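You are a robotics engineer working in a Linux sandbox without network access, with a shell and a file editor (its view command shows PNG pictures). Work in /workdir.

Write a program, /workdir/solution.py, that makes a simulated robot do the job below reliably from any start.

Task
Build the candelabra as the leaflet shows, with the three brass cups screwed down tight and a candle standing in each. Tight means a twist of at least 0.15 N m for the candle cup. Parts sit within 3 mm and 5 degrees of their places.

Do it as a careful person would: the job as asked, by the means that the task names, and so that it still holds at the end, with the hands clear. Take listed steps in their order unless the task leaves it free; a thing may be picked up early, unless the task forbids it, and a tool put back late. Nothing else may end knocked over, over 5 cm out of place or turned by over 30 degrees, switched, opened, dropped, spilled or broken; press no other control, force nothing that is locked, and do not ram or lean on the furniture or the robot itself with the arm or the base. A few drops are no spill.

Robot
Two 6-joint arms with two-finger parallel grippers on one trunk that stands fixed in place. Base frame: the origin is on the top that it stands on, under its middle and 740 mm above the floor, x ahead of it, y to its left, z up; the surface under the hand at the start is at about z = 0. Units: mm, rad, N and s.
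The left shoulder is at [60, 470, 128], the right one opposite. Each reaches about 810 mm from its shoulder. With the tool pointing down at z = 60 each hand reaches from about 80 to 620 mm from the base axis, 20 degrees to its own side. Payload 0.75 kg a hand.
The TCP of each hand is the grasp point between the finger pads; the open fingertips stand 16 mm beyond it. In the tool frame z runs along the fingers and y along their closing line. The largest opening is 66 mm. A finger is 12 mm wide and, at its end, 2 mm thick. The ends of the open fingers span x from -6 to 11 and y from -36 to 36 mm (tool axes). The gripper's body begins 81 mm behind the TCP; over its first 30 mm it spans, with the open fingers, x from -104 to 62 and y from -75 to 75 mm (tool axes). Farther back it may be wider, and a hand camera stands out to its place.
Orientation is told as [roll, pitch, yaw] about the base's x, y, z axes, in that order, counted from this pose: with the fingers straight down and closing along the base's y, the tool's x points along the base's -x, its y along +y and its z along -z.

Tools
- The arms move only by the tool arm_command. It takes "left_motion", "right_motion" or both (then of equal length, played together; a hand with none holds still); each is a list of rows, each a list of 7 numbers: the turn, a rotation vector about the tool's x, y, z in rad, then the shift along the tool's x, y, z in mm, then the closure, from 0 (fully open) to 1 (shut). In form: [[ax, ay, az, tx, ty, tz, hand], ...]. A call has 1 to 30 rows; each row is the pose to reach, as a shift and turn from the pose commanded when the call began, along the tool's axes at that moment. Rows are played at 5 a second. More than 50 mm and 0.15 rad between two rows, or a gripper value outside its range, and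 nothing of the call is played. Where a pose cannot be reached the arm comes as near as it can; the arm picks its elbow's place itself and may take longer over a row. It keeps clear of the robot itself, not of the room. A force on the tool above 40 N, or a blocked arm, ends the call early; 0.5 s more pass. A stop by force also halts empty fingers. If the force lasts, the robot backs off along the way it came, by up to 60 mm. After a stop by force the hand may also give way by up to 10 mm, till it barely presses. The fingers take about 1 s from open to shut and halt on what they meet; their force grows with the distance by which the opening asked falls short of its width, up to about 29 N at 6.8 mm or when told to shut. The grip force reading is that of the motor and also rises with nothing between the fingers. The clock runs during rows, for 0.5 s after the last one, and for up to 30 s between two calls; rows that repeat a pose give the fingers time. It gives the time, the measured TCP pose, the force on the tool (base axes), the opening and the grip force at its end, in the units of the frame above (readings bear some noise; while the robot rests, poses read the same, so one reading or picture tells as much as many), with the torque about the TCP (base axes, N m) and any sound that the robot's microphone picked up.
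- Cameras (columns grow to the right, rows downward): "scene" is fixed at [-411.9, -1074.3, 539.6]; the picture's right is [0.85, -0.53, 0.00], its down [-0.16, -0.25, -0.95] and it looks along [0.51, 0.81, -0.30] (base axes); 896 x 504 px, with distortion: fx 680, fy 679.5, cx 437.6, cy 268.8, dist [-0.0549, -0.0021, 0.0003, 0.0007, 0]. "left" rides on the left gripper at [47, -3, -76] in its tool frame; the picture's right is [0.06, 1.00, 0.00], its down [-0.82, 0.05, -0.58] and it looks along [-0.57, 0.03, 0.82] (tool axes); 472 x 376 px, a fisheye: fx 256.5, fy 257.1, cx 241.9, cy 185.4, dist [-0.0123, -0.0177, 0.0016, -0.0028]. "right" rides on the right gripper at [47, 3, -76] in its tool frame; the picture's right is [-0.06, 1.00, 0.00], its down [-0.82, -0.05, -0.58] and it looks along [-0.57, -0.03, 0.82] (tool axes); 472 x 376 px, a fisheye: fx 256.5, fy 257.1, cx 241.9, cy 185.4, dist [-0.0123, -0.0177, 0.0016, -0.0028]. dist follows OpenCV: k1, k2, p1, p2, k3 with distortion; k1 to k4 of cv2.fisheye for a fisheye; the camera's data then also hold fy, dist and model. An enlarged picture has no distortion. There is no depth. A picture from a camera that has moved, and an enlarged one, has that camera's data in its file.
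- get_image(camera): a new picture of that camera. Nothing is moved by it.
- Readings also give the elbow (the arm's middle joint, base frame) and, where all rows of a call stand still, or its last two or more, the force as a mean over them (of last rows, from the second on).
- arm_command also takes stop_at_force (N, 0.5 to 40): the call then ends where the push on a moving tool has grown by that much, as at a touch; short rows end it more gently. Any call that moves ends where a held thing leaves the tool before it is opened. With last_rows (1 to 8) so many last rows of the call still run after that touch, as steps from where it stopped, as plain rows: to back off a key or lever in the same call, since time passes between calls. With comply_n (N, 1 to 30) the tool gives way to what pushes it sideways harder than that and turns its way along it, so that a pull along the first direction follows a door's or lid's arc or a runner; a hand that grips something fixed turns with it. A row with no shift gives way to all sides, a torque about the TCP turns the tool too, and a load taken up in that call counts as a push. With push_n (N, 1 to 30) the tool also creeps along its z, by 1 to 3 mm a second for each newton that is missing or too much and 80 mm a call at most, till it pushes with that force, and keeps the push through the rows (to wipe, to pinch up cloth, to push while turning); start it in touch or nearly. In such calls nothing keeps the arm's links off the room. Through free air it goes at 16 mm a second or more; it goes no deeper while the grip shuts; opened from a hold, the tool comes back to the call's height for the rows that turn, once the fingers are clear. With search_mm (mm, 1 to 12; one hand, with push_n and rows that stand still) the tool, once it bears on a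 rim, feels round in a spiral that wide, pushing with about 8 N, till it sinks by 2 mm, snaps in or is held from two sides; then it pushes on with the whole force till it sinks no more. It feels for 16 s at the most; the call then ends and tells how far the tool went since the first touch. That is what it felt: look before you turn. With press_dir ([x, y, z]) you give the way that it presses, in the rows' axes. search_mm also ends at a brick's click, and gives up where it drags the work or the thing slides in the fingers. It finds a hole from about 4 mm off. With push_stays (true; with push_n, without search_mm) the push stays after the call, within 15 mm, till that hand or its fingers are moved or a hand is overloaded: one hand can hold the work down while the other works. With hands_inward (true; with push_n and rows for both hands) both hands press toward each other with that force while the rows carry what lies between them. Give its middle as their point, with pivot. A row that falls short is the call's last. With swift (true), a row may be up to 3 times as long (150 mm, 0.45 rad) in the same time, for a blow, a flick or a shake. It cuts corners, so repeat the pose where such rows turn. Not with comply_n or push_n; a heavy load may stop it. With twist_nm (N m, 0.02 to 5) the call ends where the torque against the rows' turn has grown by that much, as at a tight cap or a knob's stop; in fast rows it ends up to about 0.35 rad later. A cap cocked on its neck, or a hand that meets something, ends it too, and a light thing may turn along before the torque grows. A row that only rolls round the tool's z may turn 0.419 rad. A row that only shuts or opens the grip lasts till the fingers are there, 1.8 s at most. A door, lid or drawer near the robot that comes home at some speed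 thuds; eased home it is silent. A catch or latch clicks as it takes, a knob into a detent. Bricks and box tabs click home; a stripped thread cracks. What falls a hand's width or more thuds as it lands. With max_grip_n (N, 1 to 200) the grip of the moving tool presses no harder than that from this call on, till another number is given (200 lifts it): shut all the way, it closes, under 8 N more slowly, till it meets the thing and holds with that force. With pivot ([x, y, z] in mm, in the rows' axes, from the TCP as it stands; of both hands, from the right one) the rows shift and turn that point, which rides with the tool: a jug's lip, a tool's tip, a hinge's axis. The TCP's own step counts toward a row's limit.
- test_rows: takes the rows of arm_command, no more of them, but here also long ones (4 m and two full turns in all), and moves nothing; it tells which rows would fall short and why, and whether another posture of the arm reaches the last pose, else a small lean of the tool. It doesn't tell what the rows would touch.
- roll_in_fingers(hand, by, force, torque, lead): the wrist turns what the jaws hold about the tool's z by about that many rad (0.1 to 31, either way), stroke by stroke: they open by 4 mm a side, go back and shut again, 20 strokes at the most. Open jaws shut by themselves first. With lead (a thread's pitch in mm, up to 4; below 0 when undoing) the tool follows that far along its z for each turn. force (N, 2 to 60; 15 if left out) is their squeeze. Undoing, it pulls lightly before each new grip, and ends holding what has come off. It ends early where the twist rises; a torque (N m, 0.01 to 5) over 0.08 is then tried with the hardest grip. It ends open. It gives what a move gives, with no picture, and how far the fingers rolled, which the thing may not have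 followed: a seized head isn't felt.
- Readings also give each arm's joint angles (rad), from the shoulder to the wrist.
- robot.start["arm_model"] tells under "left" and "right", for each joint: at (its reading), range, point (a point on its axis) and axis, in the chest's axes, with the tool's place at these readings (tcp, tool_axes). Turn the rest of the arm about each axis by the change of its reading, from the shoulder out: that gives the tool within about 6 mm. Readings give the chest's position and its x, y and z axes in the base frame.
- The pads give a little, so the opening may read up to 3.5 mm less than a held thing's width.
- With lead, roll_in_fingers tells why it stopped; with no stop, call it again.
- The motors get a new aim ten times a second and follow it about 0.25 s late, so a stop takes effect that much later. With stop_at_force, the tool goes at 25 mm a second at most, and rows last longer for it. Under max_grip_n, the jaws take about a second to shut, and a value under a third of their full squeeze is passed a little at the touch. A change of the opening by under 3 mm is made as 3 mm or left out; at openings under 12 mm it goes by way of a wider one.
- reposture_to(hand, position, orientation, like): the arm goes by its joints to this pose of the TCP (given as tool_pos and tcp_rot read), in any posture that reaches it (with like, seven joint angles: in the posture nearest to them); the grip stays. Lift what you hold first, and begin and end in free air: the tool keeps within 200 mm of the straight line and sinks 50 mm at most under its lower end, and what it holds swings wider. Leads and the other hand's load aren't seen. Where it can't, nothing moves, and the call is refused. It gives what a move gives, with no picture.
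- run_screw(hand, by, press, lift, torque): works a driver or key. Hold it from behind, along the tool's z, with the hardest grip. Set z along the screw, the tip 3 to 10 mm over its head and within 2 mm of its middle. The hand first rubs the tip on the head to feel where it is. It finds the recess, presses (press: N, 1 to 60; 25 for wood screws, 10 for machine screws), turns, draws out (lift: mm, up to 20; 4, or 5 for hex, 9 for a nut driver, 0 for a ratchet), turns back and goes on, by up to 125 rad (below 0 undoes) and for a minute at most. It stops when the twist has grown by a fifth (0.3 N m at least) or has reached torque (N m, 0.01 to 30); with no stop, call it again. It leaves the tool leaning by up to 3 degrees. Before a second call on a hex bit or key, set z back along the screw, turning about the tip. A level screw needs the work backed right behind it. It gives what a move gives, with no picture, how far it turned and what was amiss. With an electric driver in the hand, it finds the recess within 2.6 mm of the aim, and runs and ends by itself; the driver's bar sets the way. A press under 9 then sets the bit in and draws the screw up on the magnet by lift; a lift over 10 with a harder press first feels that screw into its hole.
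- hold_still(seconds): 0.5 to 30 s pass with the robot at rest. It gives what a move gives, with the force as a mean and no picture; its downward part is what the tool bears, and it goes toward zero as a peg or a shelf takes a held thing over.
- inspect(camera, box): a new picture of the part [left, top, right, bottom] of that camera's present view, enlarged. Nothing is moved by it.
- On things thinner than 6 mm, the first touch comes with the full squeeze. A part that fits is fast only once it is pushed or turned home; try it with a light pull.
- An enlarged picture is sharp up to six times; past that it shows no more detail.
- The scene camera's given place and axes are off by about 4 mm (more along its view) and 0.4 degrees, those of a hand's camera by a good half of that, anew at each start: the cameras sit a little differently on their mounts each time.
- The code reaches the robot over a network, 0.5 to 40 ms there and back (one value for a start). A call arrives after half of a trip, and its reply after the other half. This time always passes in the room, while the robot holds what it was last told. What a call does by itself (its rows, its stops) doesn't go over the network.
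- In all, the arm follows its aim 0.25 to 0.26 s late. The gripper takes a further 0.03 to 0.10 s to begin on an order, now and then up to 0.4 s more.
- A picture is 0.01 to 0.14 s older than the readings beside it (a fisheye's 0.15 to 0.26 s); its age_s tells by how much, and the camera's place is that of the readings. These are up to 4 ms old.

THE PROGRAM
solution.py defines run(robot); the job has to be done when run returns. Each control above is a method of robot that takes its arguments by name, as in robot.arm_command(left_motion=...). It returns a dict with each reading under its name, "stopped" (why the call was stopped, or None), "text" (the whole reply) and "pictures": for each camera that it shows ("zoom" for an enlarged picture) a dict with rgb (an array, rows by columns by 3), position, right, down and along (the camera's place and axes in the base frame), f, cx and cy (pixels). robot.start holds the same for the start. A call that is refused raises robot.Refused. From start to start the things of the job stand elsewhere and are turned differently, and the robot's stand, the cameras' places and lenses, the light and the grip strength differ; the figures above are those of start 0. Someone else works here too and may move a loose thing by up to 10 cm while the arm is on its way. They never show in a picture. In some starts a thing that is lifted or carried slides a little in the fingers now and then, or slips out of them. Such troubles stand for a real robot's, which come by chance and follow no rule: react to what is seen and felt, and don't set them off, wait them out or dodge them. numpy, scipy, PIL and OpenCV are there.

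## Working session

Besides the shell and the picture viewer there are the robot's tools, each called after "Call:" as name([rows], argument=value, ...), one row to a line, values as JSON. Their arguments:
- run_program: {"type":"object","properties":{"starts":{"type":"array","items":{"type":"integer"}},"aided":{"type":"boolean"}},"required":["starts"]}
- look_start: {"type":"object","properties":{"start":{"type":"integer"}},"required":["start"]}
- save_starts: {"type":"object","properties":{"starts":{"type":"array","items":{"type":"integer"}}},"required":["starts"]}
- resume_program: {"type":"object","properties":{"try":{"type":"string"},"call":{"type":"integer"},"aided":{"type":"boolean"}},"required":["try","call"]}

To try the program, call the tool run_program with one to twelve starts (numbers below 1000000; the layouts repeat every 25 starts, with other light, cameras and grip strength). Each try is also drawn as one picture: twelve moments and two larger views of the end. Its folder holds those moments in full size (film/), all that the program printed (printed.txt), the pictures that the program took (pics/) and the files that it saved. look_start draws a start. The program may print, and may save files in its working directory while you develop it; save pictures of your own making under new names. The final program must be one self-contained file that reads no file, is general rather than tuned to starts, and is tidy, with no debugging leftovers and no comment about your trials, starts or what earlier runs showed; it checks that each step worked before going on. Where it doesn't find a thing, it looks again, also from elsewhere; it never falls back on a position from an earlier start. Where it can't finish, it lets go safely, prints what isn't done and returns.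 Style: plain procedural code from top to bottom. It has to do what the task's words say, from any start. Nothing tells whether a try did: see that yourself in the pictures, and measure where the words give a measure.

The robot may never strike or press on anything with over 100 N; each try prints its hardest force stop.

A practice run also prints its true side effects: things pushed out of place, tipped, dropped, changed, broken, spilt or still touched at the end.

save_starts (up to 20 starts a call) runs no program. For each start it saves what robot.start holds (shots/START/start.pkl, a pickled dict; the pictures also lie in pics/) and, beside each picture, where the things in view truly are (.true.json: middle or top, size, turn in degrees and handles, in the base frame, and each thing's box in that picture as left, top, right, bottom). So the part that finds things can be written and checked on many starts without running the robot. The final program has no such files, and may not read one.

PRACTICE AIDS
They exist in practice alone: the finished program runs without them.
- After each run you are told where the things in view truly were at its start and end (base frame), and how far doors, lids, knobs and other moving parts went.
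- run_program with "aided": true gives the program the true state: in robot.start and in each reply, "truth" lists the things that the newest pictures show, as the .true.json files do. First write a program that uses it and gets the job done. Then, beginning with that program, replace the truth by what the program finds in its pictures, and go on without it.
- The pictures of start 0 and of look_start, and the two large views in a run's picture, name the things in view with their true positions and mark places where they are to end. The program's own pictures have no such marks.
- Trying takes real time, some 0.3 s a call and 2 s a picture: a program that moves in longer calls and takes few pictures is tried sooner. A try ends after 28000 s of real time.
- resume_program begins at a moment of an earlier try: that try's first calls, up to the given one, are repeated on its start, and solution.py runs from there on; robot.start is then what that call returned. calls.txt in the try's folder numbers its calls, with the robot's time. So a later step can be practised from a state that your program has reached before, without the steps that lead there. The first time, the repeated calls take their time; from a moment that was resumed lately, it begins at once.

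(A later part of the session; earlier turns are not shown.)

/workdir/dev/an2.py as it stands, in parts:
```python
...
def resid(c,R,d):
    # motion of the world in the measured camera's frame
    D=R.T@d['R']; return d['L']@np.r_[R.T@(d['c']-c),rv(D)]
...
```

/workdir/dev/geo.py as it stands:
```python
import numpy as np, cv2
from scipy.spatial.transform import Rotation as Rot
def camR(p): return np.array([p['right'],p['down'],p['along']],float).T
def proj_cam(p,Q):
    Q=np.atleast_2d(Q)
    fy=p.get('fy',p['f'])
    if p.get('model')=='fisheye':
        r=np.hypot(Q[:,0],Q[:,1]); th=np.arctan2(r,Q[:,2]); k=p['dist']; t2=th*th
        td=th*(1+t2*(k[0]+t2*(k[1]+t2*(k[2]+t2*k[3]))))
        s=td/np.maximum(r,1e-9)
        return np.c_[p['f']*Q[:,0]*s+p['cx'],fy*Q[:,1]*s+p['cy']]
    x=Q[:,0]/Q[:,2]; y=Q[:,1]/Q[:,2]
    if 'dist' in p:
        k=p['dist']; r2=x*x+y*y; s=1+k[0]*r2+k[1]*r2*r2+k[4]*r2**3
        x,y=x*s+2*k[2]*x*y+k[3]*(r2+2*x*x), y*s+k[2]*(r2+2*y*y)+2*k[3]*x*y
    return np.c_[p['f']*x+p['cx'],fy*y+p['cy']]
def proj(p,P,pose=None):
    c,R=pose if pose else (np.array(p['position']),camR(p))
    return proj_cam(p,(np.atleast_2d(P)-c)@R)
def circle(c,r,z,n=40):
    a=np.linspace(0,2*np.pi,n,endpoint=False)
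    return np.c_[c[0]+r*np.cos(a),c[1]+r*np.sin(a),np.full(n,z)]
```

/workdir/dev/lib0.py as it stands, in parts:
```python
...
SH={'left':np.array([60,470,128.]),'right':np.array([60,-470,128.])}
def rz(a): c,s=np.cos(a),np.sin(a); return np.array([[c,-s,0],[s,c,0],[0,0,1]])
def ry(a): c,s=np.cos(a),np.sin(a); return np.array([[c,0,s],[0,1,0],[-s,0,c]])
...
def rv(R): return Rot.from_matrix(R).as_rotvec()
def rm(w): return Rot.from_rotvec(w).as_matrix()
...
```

```bash
cd /workdir; grep "^10 right" /tmp/b.txt | head -5; cat > dev/an3.py <<'E'
import sys; sys.path.insert(0,'/workdir/dev')
from lib0 import *; from an2 import resid
from scipy.optimize import least_squares
def frames(q):
    A0=rz(q[0]); A=A0@ry(q[1]); B=A@ry(q[2]); B2=B@rz(q[3]); C=B2@ry(q[4]); D=C@rz(q[5])
    e=A@[59.55,0,300]; w=e+B[:,2]*300
    return [(np.zeros(3),A0[:,2]),(np.zeros(3),A[:,1]),(e,B[:,1]),(w,B[:,2]),(w,C[:,1]),(w,C[:,2])],e,w,B,D
def torque(q):
    F,e,w,B,D=frames(q)
    M=[(1,.79,e*.7),(2,.32,e+B[:,2]*105),(3,.41,e+B[:,2]*250),(4,.115,w+D[:,2]*45),(5,.6,w+D@[-10,0,105])]
    return np.array([sum(m*9.81e-3*np.cross(c-F[j][0],[0,0,-1])@F[j][1] for k,m,c in M if k>=j) for j in range(6)])
G=dict(off=(6,.04),mrot=(3,.005),mtr=(3,2.5),sag=(5,.01),gain=(6,.02),cos=(6,.02),sin=(6,.02),link=(4,2),base=(3,3),btilt=(2,.01),twist=(4,.01),s2=(6,.01),c2=(6,.01))
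def unpack(x,names):
    P={k:np.zeros(v[0]) for k,v in G.items()}; i=0
    for n in names: P[n]=x[i:i+G[n][0]]*G[n][1]; i+=G[n][0]
    return P
def model(h,q,tau,P,m):
    q=q+P['off']+np.r_[0,P['sag']]*tau+P['gain']*(q-[0,0,1.5,0,1.5,0])+P['cos']*np.cos(q)+P['sin']*np.sin(q)+P['s2']*np.sin(2*q)+P['c2']*np.cos(2*q)
    t=P['twist']; l=P['link']
    A=rm([*P['btilt'],0])@rz(q[0])@rm([t[0],0,0])@ry(q[1]); B=A@rm([t[1],0,t[2]])@ry(q[2]); C=B@rz(q[3])@rm([t[3],0,0])@ry(q[4]); R=C@rz(q[5])
    p=SH[h]+P['base']+A@[59.55,l[2],300+l[0]]+B@[l[3],0,300+l[1]]+C[:,2]*199.72
    return p+R@(m[0]+P['mtr']),R@rm(P['mrot'])@m[1]
sets=[]
for s in(3,15,22,10):
    D=pickle.load(open(f'dev/an2_{s}.pkl','rb'))
    for h in SH:
        d=[x for x in D['data'] if x['h']==h and x['ql']>.55]
        for x in d: x['tau']=torque(x['q'])
        if len(d)>15: sets.append((s,h,d,D['mount'][h]))
def fit(S_,names):
    s,h,d,m=S_; n=sum(G[k][0] for k in names)
    def f(x):
        P=unpack(x,names); return np.r_[np.concatenate([resid(*model(h,e['q'],e['tau'],P,m),e) for e in d]),x]
    r=least_squares(f,np.zeros(n),loss='soft_l1',f_scale=2,max_nfev=8); P=unpack(r.x,names)
    E=np.array([np.r_[e['c']-c,np.degrees(rv(e['R']@R.T))] for e in d for c,R in [model(h,e['q'],e['tau'],P,m)]])
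    return 2*r.cost/len(d),P,E
if __name__=='__main__':
  B=['off','mrot','mtr']
  for extra in eval(sys.argv[1]):
    R=[fit(S_,B+extra) for S_ in sets]
    print(extra,np.array([r[0] for r in R]),'rms',np.sqrt(np.mean(np.vstack([r[2] for r in R])**2,0)),flush=True)
    if len(sys.argv)>2:
        for k in B+extra:
            print(k); print(np.array([r[1][k]*(1e3 if G[k][1]<.5 else 1) for r in R]))
E
export OMP_NUM_THREADS=1; python3 dev/an3.py "[[],['sag'],['gain'],['link'],['base','btilt'],['twist']]" & python3 dev/an3.py "[['cos','sin'],['sag','link'],['sag','base','btilt'],['sag','gain'],['sag','twist']]"; wait
```

```text
10 right 0.19 [ 0.27 -0.38  2.05  0.28  1.25 -1.1 ] pred err [  5.78 -20.73  -2.58] [-0.18  1.12  0.34]
10 right 0.26 [ 0.75 -0.56  2.06 -0.22  1.36  0.75] pred err [35.49  4.02 20.96] [-2.84  2.83  0.8 ]
10 right 0.22 [-0.   -0.73  2.15  0.44  1.43 -0.91] pred err [  1.33  -6.36 -22.94] [-1.72 -0.32  0.13]
10 right 0.3 [ 0.63 -0.6   1.99 -0.02  1.4   0.21] pred err [27.93 10.29 -8.77] [-4.64  0.59  0.15]
10 right 0.27 [ 0.52 -0.23  1.64 -0.03  1.7   0.97] pred err [ 23.14 -31.75  -6.09] [1.4  1.49 0.41]
[] [14.23 13.46  7.61  2.97  7.47  6.31 11.89] rms [1.94 1.9  2.1  0.3  0.4  0.12]
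['cos', 'sin'] [8.78 7.13 5.29 2.62 6.95 3.38 5.33] rms [1.72 1.53 1.98 0.25 0.35 0.13]
['sag'] [15.62 10.49  7.    2.88  6.42 10.76 18.29] rms [2.24 2.07 2.05 0.31 0.42 0.2 ]
['sag', 'link'] [15.28  9.1   5.68  2.49  5.62 10.53 18.22] rms [2.2  2.04 2.03 0.31 0.42 0.2 ]
['gain'] [11.34 15.62  5.65  1.63  5.58  3.93 14.26] rms [2.07 1.81 2.02 0.3  0.4  0.19]
['sag', 'base', 'btilt'] [13.22  6.18  5.24  1.28  4.29  9.05 12.74] rms [2.11 1.77 2.01 0.27 0.41 0.16]
['link'] [13.08 12.64  6.18  2.6   5.86  4.88 10.92] rms [1.9  1.82 2.03 0.28 0.4  0.12]
['base', 'btilt'] [10.17 12.54  5.46  2.63  4.34  2.43 11.47] rms [1.83 1.53 2.   0.26 0.39 0.13]
['sag', 'gain'] [13.48  7.    5.47  1.6   5.26  8.4  23.83] rms [2.25 2.13 2.01 0.35 0.42 0.28]
['twist'] [13.42 12.07  6.74  2.69  7.21  6.17 11.07] rms [1.93 1.82 2.1  0.28 0.39 0.14]
['sag', 'twist'] [14.95 10.47  6.38  1.94  5.91 10.51 20.9 ] rms [2.22 2.05 2.05 0.31 0.41 0.23]
```

```bash
cd /workdir; sed -i 's/max_nfev=8/max_nfev=40/' dev/an3.py; cat > /tmp/o.py <<'E'
import sys; sys.path.insert(0,'/workdir/dev')
from an3 import *
for k in(0,6):
    c,P,E=fit(sets[k],['off','mrot','mtr','sag']); print(sets[k][:2],c,{k:v*1e3 for k,v in P.items() if k in('off','sag')})
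    for e,r in zip(sets[k][2],E): print(e['i'],round(e['ql'],2),e['q'],r,round(np.linalg.norm(resid(*model(sets[k][1],e['q'],e['tau'],P,sets[k][3]),e)),1))
E
python3 /tmp/o.py
```

```text
(3, 'left') 13.04500632340466 {'off': array([-16.28,   1.36, -26.26,  26.39,  -9.36,  10.69]), 'sag': array([ 0.03,  5.32, 11.66, -1.81, -0.25])}
0 0.81 [-0.54 -0.52  1.96  0.08  1.54 -1.39] [-4.65  1.8  -0.18 -0.17 -0.79  0.06] 3.1
1 0.73 [-0.44 -0.51  2.   -0.05  1.48  0.9 ] [ 1.91  0.8  -0.6  -0.02  0.83  0.09] 6.0
2 0.73 [-0.84 -0.69  2.27  0.3   1.3  -0.72] [-3.62 -1.04 -0.29  0.2  -0.75 -0.01] 3.5
3 0.75 [-0.69 -0.65  2.2   0.19  1.35 -0.89] [-4.2  -1.3  -0.69  0.29 -0.82  0.06] 2.8
4 0.78 [-0.51 -0.63  2.11  0.04  1.41 -0.15] [-1.35 -0.76  0.08  0.25 -0.    0.06] 3.3
5 0.77 [-0.58 -0.    1.65  0.08  1.69 -0.8 ] [ 0.41  1.05 -1.35 -0.07  0.38  0.09] 4.6
6 0.8 [-0.7  -0.61  1.98  0.16  1.57 -0.99] [ 1.2  -0.98  0.31  0.17  0.25  0.15] 1.4
7 0.71 [-0.51 -0.84  2.28 -0.05  1.31  0.36] [-3.58 -2.49  1.08  0.54 -0.41  0.13] 4.8
8 0.81 [-0.53 -0.14  1.62  0.03  1.76 -0.32] [ 2.76  0.35 -1.34 -0.    0.8   0.14] 4.8
9 0.78 [-0.47 -0.22  1.82  0.    1.58 -0.01] [ 2.35  1.42 -1.06 -0.15  0.96  0.06] 6.5
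10 0.77 [-0.43 -0.53  1.93 -0.08  1.59  0.58] [-3.6  -1.92  0.98  0.45 -0.18  0.1 ] 5.9
11 0.71 [-0.63 -0.85  2.17  0.1   1.43 -0.17] [-4.68 -2.19 -0.48  0.41 -0.71  0.21] 3.2
12 0.8 [-1.14  0.13  1.37  0.02  1.59  1.07] [ 1.17 -2.34 -0.95  0.18  0.02  0.1 ] 4.6
13 0.8 [-1.11  0.3   1.2   0.    1.66  0.25] [ 1.05 -0.89 -1.15 -0.14  0.04  0.1 ] 4.3
14 0.59 [-0.7  -0.86  2.3  -0.39  0.98  0.41] [-0.22 -2.91 -1.17  0.02 -0.45 -0.11] 5.2
15 0.62 [-0.82 -0.47  2.23 -0.44  0.77  0.82] [-0.55 -0.98 -1.86 -0.12 -0.34 -0.06] 3.6
16 0.68 [-0.96  0.1   1.15 -0.1   1.73 -0.8 ] [-1.68  1.19  6.77 -0.24 -0.33  0.01] 5.0
17 0.76 [-1.18 -0.09  1.5   0.1   1.48  0.75] [ 0.93 -2.17  0.09  0.21 -0.09  0.05] 3.8
18 0.65 [-0.57 -0.4   2.   -0.6   1.22  0.89] [-1.49  2.44  1.94  0.02 -0.2   0.05] 4.2
19 0.81 [-1.05  0.41  0.94 -0.03  1.85  0.52] [ 1.76 -0.71 -1.54 -0.02  0.2  -0.02] 3.8
20 0.57 [-0.9  -0.13  1.83 -0.31  1.12  0.84] [ 0.04  2.9   2.93 -0.11 -0.06 -0.12] 5.2
21 0.81 [-1.13  0.18  1.04  0.07  1.83  0.32] [ 0.88 -0.96 -1.07 -0.    0.03  0.  ] 2.5
22 0.67 [-1.06  0.28  0.91 -0.02  1.87 -0.74] [-0.36 -0.39  4.53 -0.21 -0.02  0.02] 4.8
23 0.8 [-1.   -0.02  1.64 -0.1   1.27  0.64] [ 0.81 -2.14 -0.39  0.13 -0.02  0.05] 4.0
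24 0.69 [-1.1  -0.02  1.27  0.07  1.65  0.53] [ 1.23 -1.24 -0.15  0.13  0.    0.  ] 2.5
25 0.79 [-0.68 -0.42  1.89 -0.45  1.33  1.14] [-1.19 -2.86 -0.7   0.29 -0.11  0.15] 2.7
26 0.62 [-0.63 -0.41  2.24 -0.77  0.89  1.06] [-0.91 -1.09 -2.38 -0.22 -0.3  -0.03] 3.6
27 0.84 [-1.    0.29  1.06 -0.01  1.79 -0.11] [ 0.65 -0.24 -1.57 -0.16 -0.    0.03] 3.9
(10, 'left') 6.3793720742239 {'off': array([-22.24,  12.19, -45.05,  63.24,  12.08, -25.8 ]), 'sag': array([-0.15,  8.58,  4.04, -4.66,  0.39])}
0 0.75 [-0.54 -0.52  1.96  0.08  1.55 -1.38] [ 0.12 -1.33  0.62  0.13  0.04  0.23] 2.7
1 0.69 [-0.45 -0.5   1.99 -0.04  1.47  0.9 ] [-1.37 -2.89  0.92  0.44 -0.27 -0.08] 2.5
2 0.69 [-0.83 -0.68  2.26  0.29  1.3  -0.7 ] [-0.16 -0.86 -0.45  0.22 -0.14 -0.01] 1.4
3 0.68 [-0.68 -0.64  2.2   0.19  1.34 -0.87] [ 0.08 -2.97 -0.26  0.53 -0.    0.15] 1.6
4 0.67 [-0.5  -0.63  2.11  0.04  1.4  -0.14] [ 0.31 -1.6   0.43  0.23  0.05  0.15] 1.2
5 0.74 [-0.58 -0.01  1.66  0.08  1.69 -0.8 ] [-0.25 -2.67 -1.46  0.62  0.1   0.  ] 2.7
6 0.69 [-0.68 -0.6   1.98  0.15  1.56 -0.98] [ 0.87 -1.39  0.27  0.17  0.13  0.11] 0.9
7 0.66 [-0.51 -0.83  2.28 -0.05  1.3   0.36] [ 4.59  1.64  0.86 -0.52  0.9  -0.09] 3.6
8 0.71 [-0.52 -0.14  1.62  0.03  1.75 -0.31] [ 1.99 -2.91 -1.28  0.53  0.46 -0.02] 2.6
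9 0.67 [-0.46 -0.21  1.81  0.    1.58 -0.  ] [-2.67 -2.93  0.32  0.53 -0.49  0.17] 2.1
10 0.65 [-0.42 -0.52  1.92 -0.09  1.58  0.58] [-3.84 -3.06  0.62  0.41 -0.62  0.24] 2.6
11 0.69 [-0.61 -0.84  2.17  0.09  1.43 -0.16] [ 5.8   0.54  1.84 -0.18  1.06  0.03] 2.7
12 0.79 [-1.09  0.23  1.24  0.02  1.63  1.07] [ 1.23 -0.6  -0.    0.04  0.13  0.02] 2.2
13 0.79 [-1.05  0.41  1.03  0.    1.71  0.25] [ 0.61 -0.11  0.08 -0.05 -0.05  0.  ] 2.1
14 0.72 [-0.7  -0.77  2.26 -0.35  0.91  0.36] [-0.67 -0.07 -1.61 -0.1  -0.27 -0.14] 2.6
15 0.57 [-0.79 -0.38  2.16 -0.42  0.74  0.79] [-1.22  3.27  1.29 -0.02 -0.11 -0.08] 6.5
16 0.66 [-0.9   0.19  1.02 -0.1   1.76 -0.81] [-2.12  0.42  7.32  0.13 -0.08  0.38] 4.9
17 0.74 [-1.11 -0.    1.4   0.1   1.49  0.76] [ 0.94 -0.87  0.38  0.08  0.04  0.02] 1.9
18 0.76 [-0.55 -0.33  1.93 -0.59  1.19  0.87] [-0.57  0.45 -2.21 -0.22 -0.17 -0.14] 2.4
19 0.86 [-1.    0.55  0.71 -0.02  1.94  0.51] [ 1.48 -0.69  0.08  0.02  0.14 -0.  ] 3.1
20 0.72 [-0.86 -0.05  1.74 -0.3   1.12  0.83] [ 0.36 -0.24  0.32  0.06 -0.02 -0.15] 0.8
21 0.77 [-1.3  -0.17  1.54  0.29  1.42 -0.85] [ 0.44  0.46 -0.61 -0.05 -0.09  0.  ] 1.9
22 0.8 [-1.06  0.3   0.85  0.08  1.89  0.33] [ 0.4  -0.06  0.02  0.05  0.04 -0.01] 0.7
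23 0.71 [-1.    0.39  0.73 -0.02  1.94 -0.74] [-0.99 -0.16  6.26  0.03  0.12  0.32] 5.2
24 0.81 [-0.95  0.07  1.53 -0.1   1.29  0.63] [ 0.32 -0.33  0.15  0.02 -0.01  0.04] 1.1
25 0.79 [-1.04  0.09  1.13  0.07  1.69  0.53] [0.26 0.03 0.13 0.04 0.03 0.01] 0.7
26 0.71 [-0.66 -0.34  1.83 -0.44  1.3   1.11] [-1.81  4.23  2.94 -0.17 -0.08  0.11] 5.5
27 0.67 [-0.61 -0.33  2.17 -0.77  0.86  1.04] [-0.56  0.29 -1.7  -0.15 -0.2  -0.07] 2.1
```

View /workdir/dev/an2_3.png

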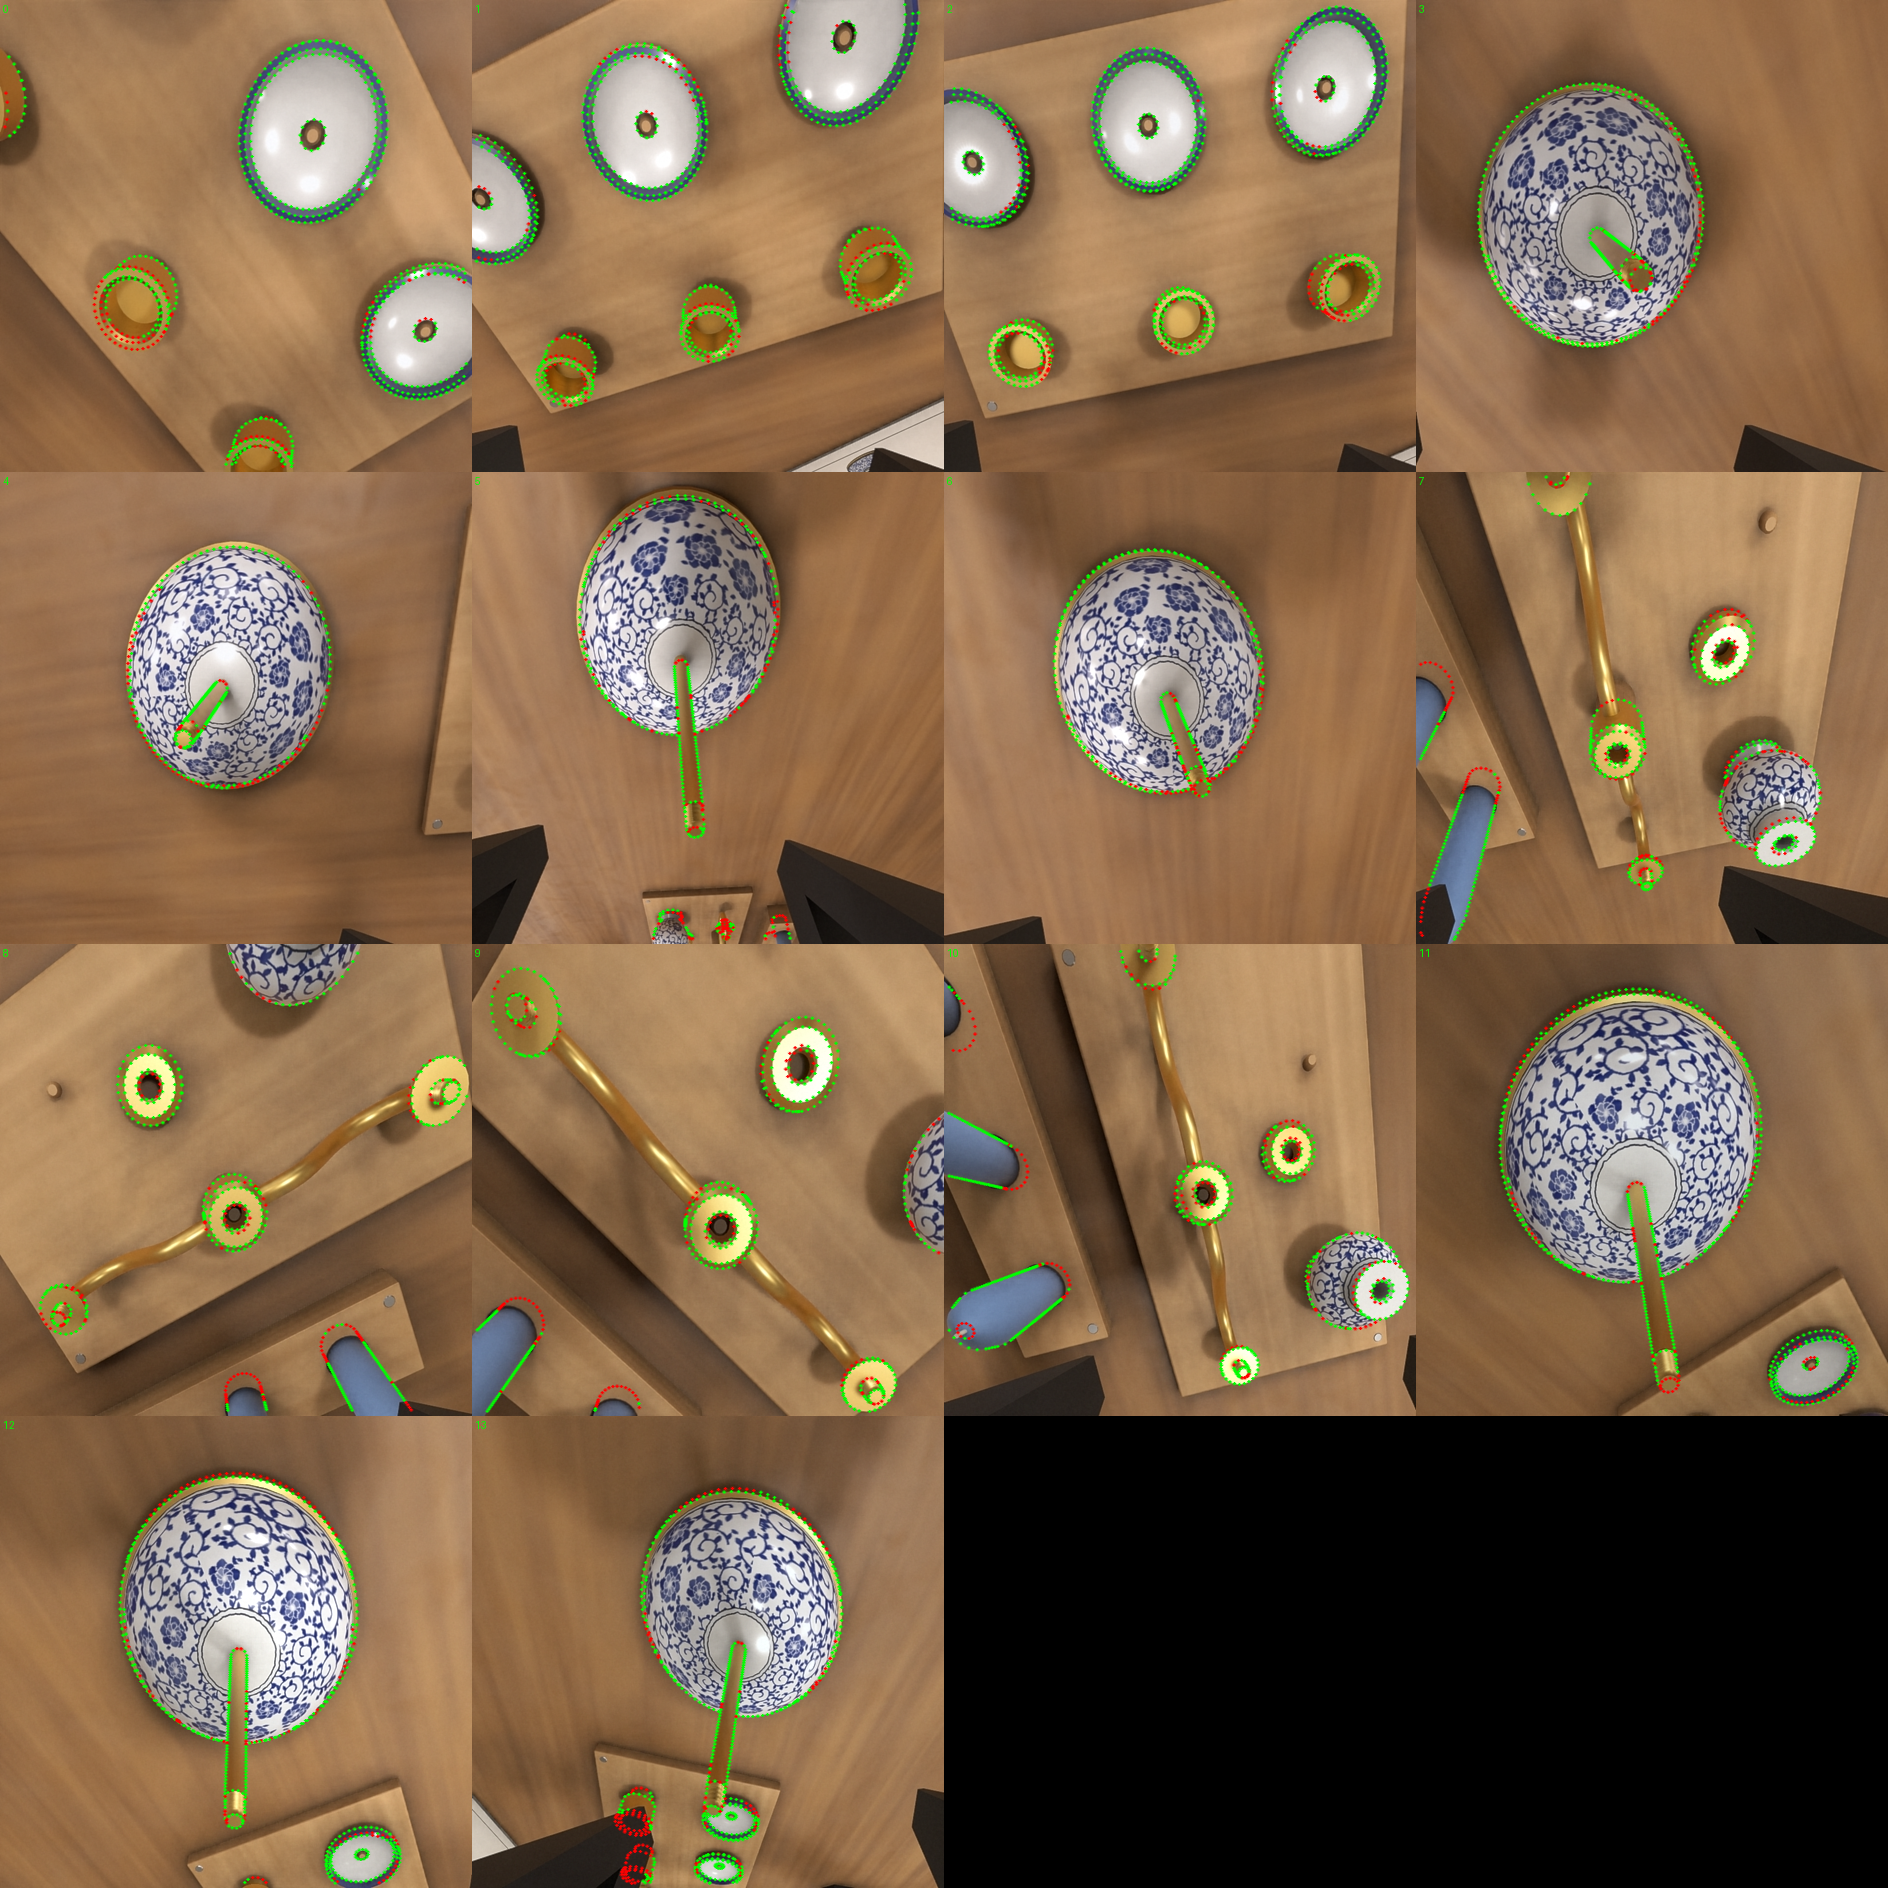

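```bash
cd /workdir; ls; wc -l dev/*.py; cat dev/lib0.py
```

```text
dev
pics
runs
shots
solution.py
start0
   21 dev/an1.py
   48 dev/an2.py
   44 dev/an3.py
   39 dev/exp1.py
   35 dev/exp2.py
   24 dev/exp3.py
   20 dev/exp4.py
   26 dev/exp5.py
   22 dev/geo.py
   83 dev/lib0.py
   14 dev/mont.py
   20 dev/plot.py
   13 dev/tab.py
  132 dev/vis0.py
  541 total
import numpy as np, pickle, time
from geo import *
np.set_printoptions(precision=2,suppress=True,linewidth=200)
R0=np.diag([-1.,1,-1])
SIGN={'left':np.array([-1,1,1,-1,1,-1.]),'right':np.ones(6)}
SH={'left':np.array([60,470,128.]),'right':np.array([60,-470,128.])}
def rz(a): c,s=np.cos(a),np.sin(a); return np.array([[c,-s,0],[s,c,0],[0,0,1]])
def ry(a): c,s=np.cos(a),np.sin(a); return np.array([[c,0,s],[0,1,0],[-s,0,c]])
def rot_of(rpy): return Rot.from_euler('xyz',rpy).as_matrix()@R0
def rv(R): return Rot.from_matrix(R).as_rotvec()
def rm(w): return Rot.from_rotvec(w).as_matrix()
def fk(h,q):
    A=rz(q[0])@ry(q[1]); B=A@ry(q[2]); C=B@rz(q[3])@ry(q[4])
    return SH[h]+A@[59.55,0,300]+B[:,2]*300+C[:,2]*199.72, C@rz(q[5])
def wrap(a): return (a+np.pi)%(2*np.pi)-np.pi
def ik(h,p,R,near):
    w=p-199.72*R[:,2]-SH[h]
    q0=np.arctan2(w[1],w[0]); r=np.hypot(w[0],w[1]); L1=np.hypot(59.55,300); a=np.arctan2(59.55,300)
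    c=(r*r+w[2]**2-L1*L1-300**2)/(2*L1*300)
    if c>1: return None
    e=np.arccos(c); q1=np.arctan2(r,w[2])-np.arctan2(300*np.sin(e),L1+300*c)-a; q2=e+a
    M=(rz(q0)@ry(q1+q2)).T@R
    best=None
    for s in(1,-1):
        q4=s*np.arccos(np.clip(M[2,2],-1,1)); q3=np.arctan2(s*M[1,2],s*M[0,2]); q5=np.arctan2(s*M[2,1],-s*M[2,0])
        q=np.array([q0,q1,q2,q3,q4,q5])
        if best is None or np.abs(q-near).sum()<np.abs(best-near).sum(): best=q
    return best
def aim(head,pitch=0,roll=0):
    "tool pointing down, leaned by pitch toward heading"
    return rz(head)@ry(-pitch)@R0@rz(roll)
S={}
def init(robot):
    S.update(robot=robot,r=robot.start,log=[],pics=[],cmd={},grip={'left':0.,'right':0.},mount={})
    for h in SH:
        p,R=pose(h); S['cmd'][h]=(p,R0.copy())
        pic=robot.start['pictures'][h]
        S['mount'][h]=(R.T@(pic['position']-p),R.T@camR(pic)); S[h+'cam']=pic
    S['truth']=robot.start.get('truth')
def pose(h,r=None):
    r=r or S['r']; return np.array(r[h+'_tool_pos']), rot_of(r[h+'_tcp_rot'])
def joints(h,r=None):
    r=r or S['r']; q=np.array(r[h+'_joint angles'])[[0,1,3,4,5,6]]*SIGN[h]
    return q
def qfine(h,r=None):
    q=joints(h,r); q2=ik(h,*pose(h,r),q)
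    return q if q2 is None else q2
def note(r,**k):
    if 't' in r: S['r']=r
    S['log'].append(dict(read={a:b for a,b in r.items() if a!='pictures'},cmd=dict(S['cmd']),**k))
    if r.get('stopped') or not r['text'].startswith('t:'): print('  !!',r.get('stopped'),'|',r['text'].split('\nt:')[0][:400])
def play(h,poses,grip=None,**kw):
    if grip is not None: S['grip'][h]=grip
    for i in range(0,len(poses),30):
        p0,Rc=S['cmd'][h]
        rows=[[*map(float,rv(Rc.T@R)),*map(float,Rc.T@(p-p0)),S['grip'][h]] for p,R in poses[i:i+30]]
        r=S['robot'].arm_command(**{h+'_motion':rows},**kw)
        S['cmd'][h]=poses[i:i+30][-1]; note(r,h=h)
    return r
def line(h,p,R,step=40,turn=0.13):
    p0,Rc=S['cmd'][h]; p=np.array(p,float); w=rv(Rc.T@R)
    n=int(max(1,np.ceil(np.linalg.norm(p-p0)/step),np.ceil(np.linalg.norm(w)/turn)))
    return [(p0+(p-p0)*k/n,Rc@rm(w*k/n)) for k in range(1,n+1)]
def go(h,p,R=None,grip=None,step=40,hold=0,**kw):
    if R is None: R=S['cmd'][h][1]
    l=line(h,p,R,step); return play(h,l+[l[-1]]*hold,grip,**kw)
def qcmd(h): return ik(h,*S['cmd'][h],joints(h))
def campose(h):
    p,R=pose(h); t,M=S['mount'][h]; return p+R@t,R@M
def zoom(h,box,tag=None):
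    r=S['robot'].inspect(camera=h,box=[float(b) for b in box]); z=r['pictures']['zoom']
    S['pics'].append(dict(h=h,pic=z,n=len(S['log']),read={a:b for a,b in S['r'].items() if a!='pictures'},truth=r.get('truth'),tag=tag,cmd=dict(S['cmd'])))
    return z
def look(h,P,rad,tag=None):
    c,R=campose(h) if h!='scene' else (S['robot'].start['pictures']['scene']['position'],camR(S['robot'].start['pictures']['scene']))
    cam=S['robot'].start['pictures'][h]
    d=np.array([[1,0,0],[-1,0,0],[0,1,0],[0,-1,0],[0,0,1],[0,0,-1]])*rad
    u=proj(cam,(np.atleast_2d(P)[:,None]+d).reshape(-1,3),(c,R)); H,W=cam['rgb'].shape[:2]
    lo=np.clip(u.min(0),0,[W-10,H-10]); hi=np.clip(u.max(0),lo+10,[W,H])
    return zoom(h,[*lo,*hi],tag)
def save():
    pickle.dump(dict(log=S['log'],pics=S['pics'],mount=S['mount'],start={a:b for a,b in S['robot'].start.items()}),open('log.pkl','wb'))
def things(name,tr=None): return sorted([t for t in (tr or S['truth']) if t['name']==name],key=lambda t:t['centre'][1])
```

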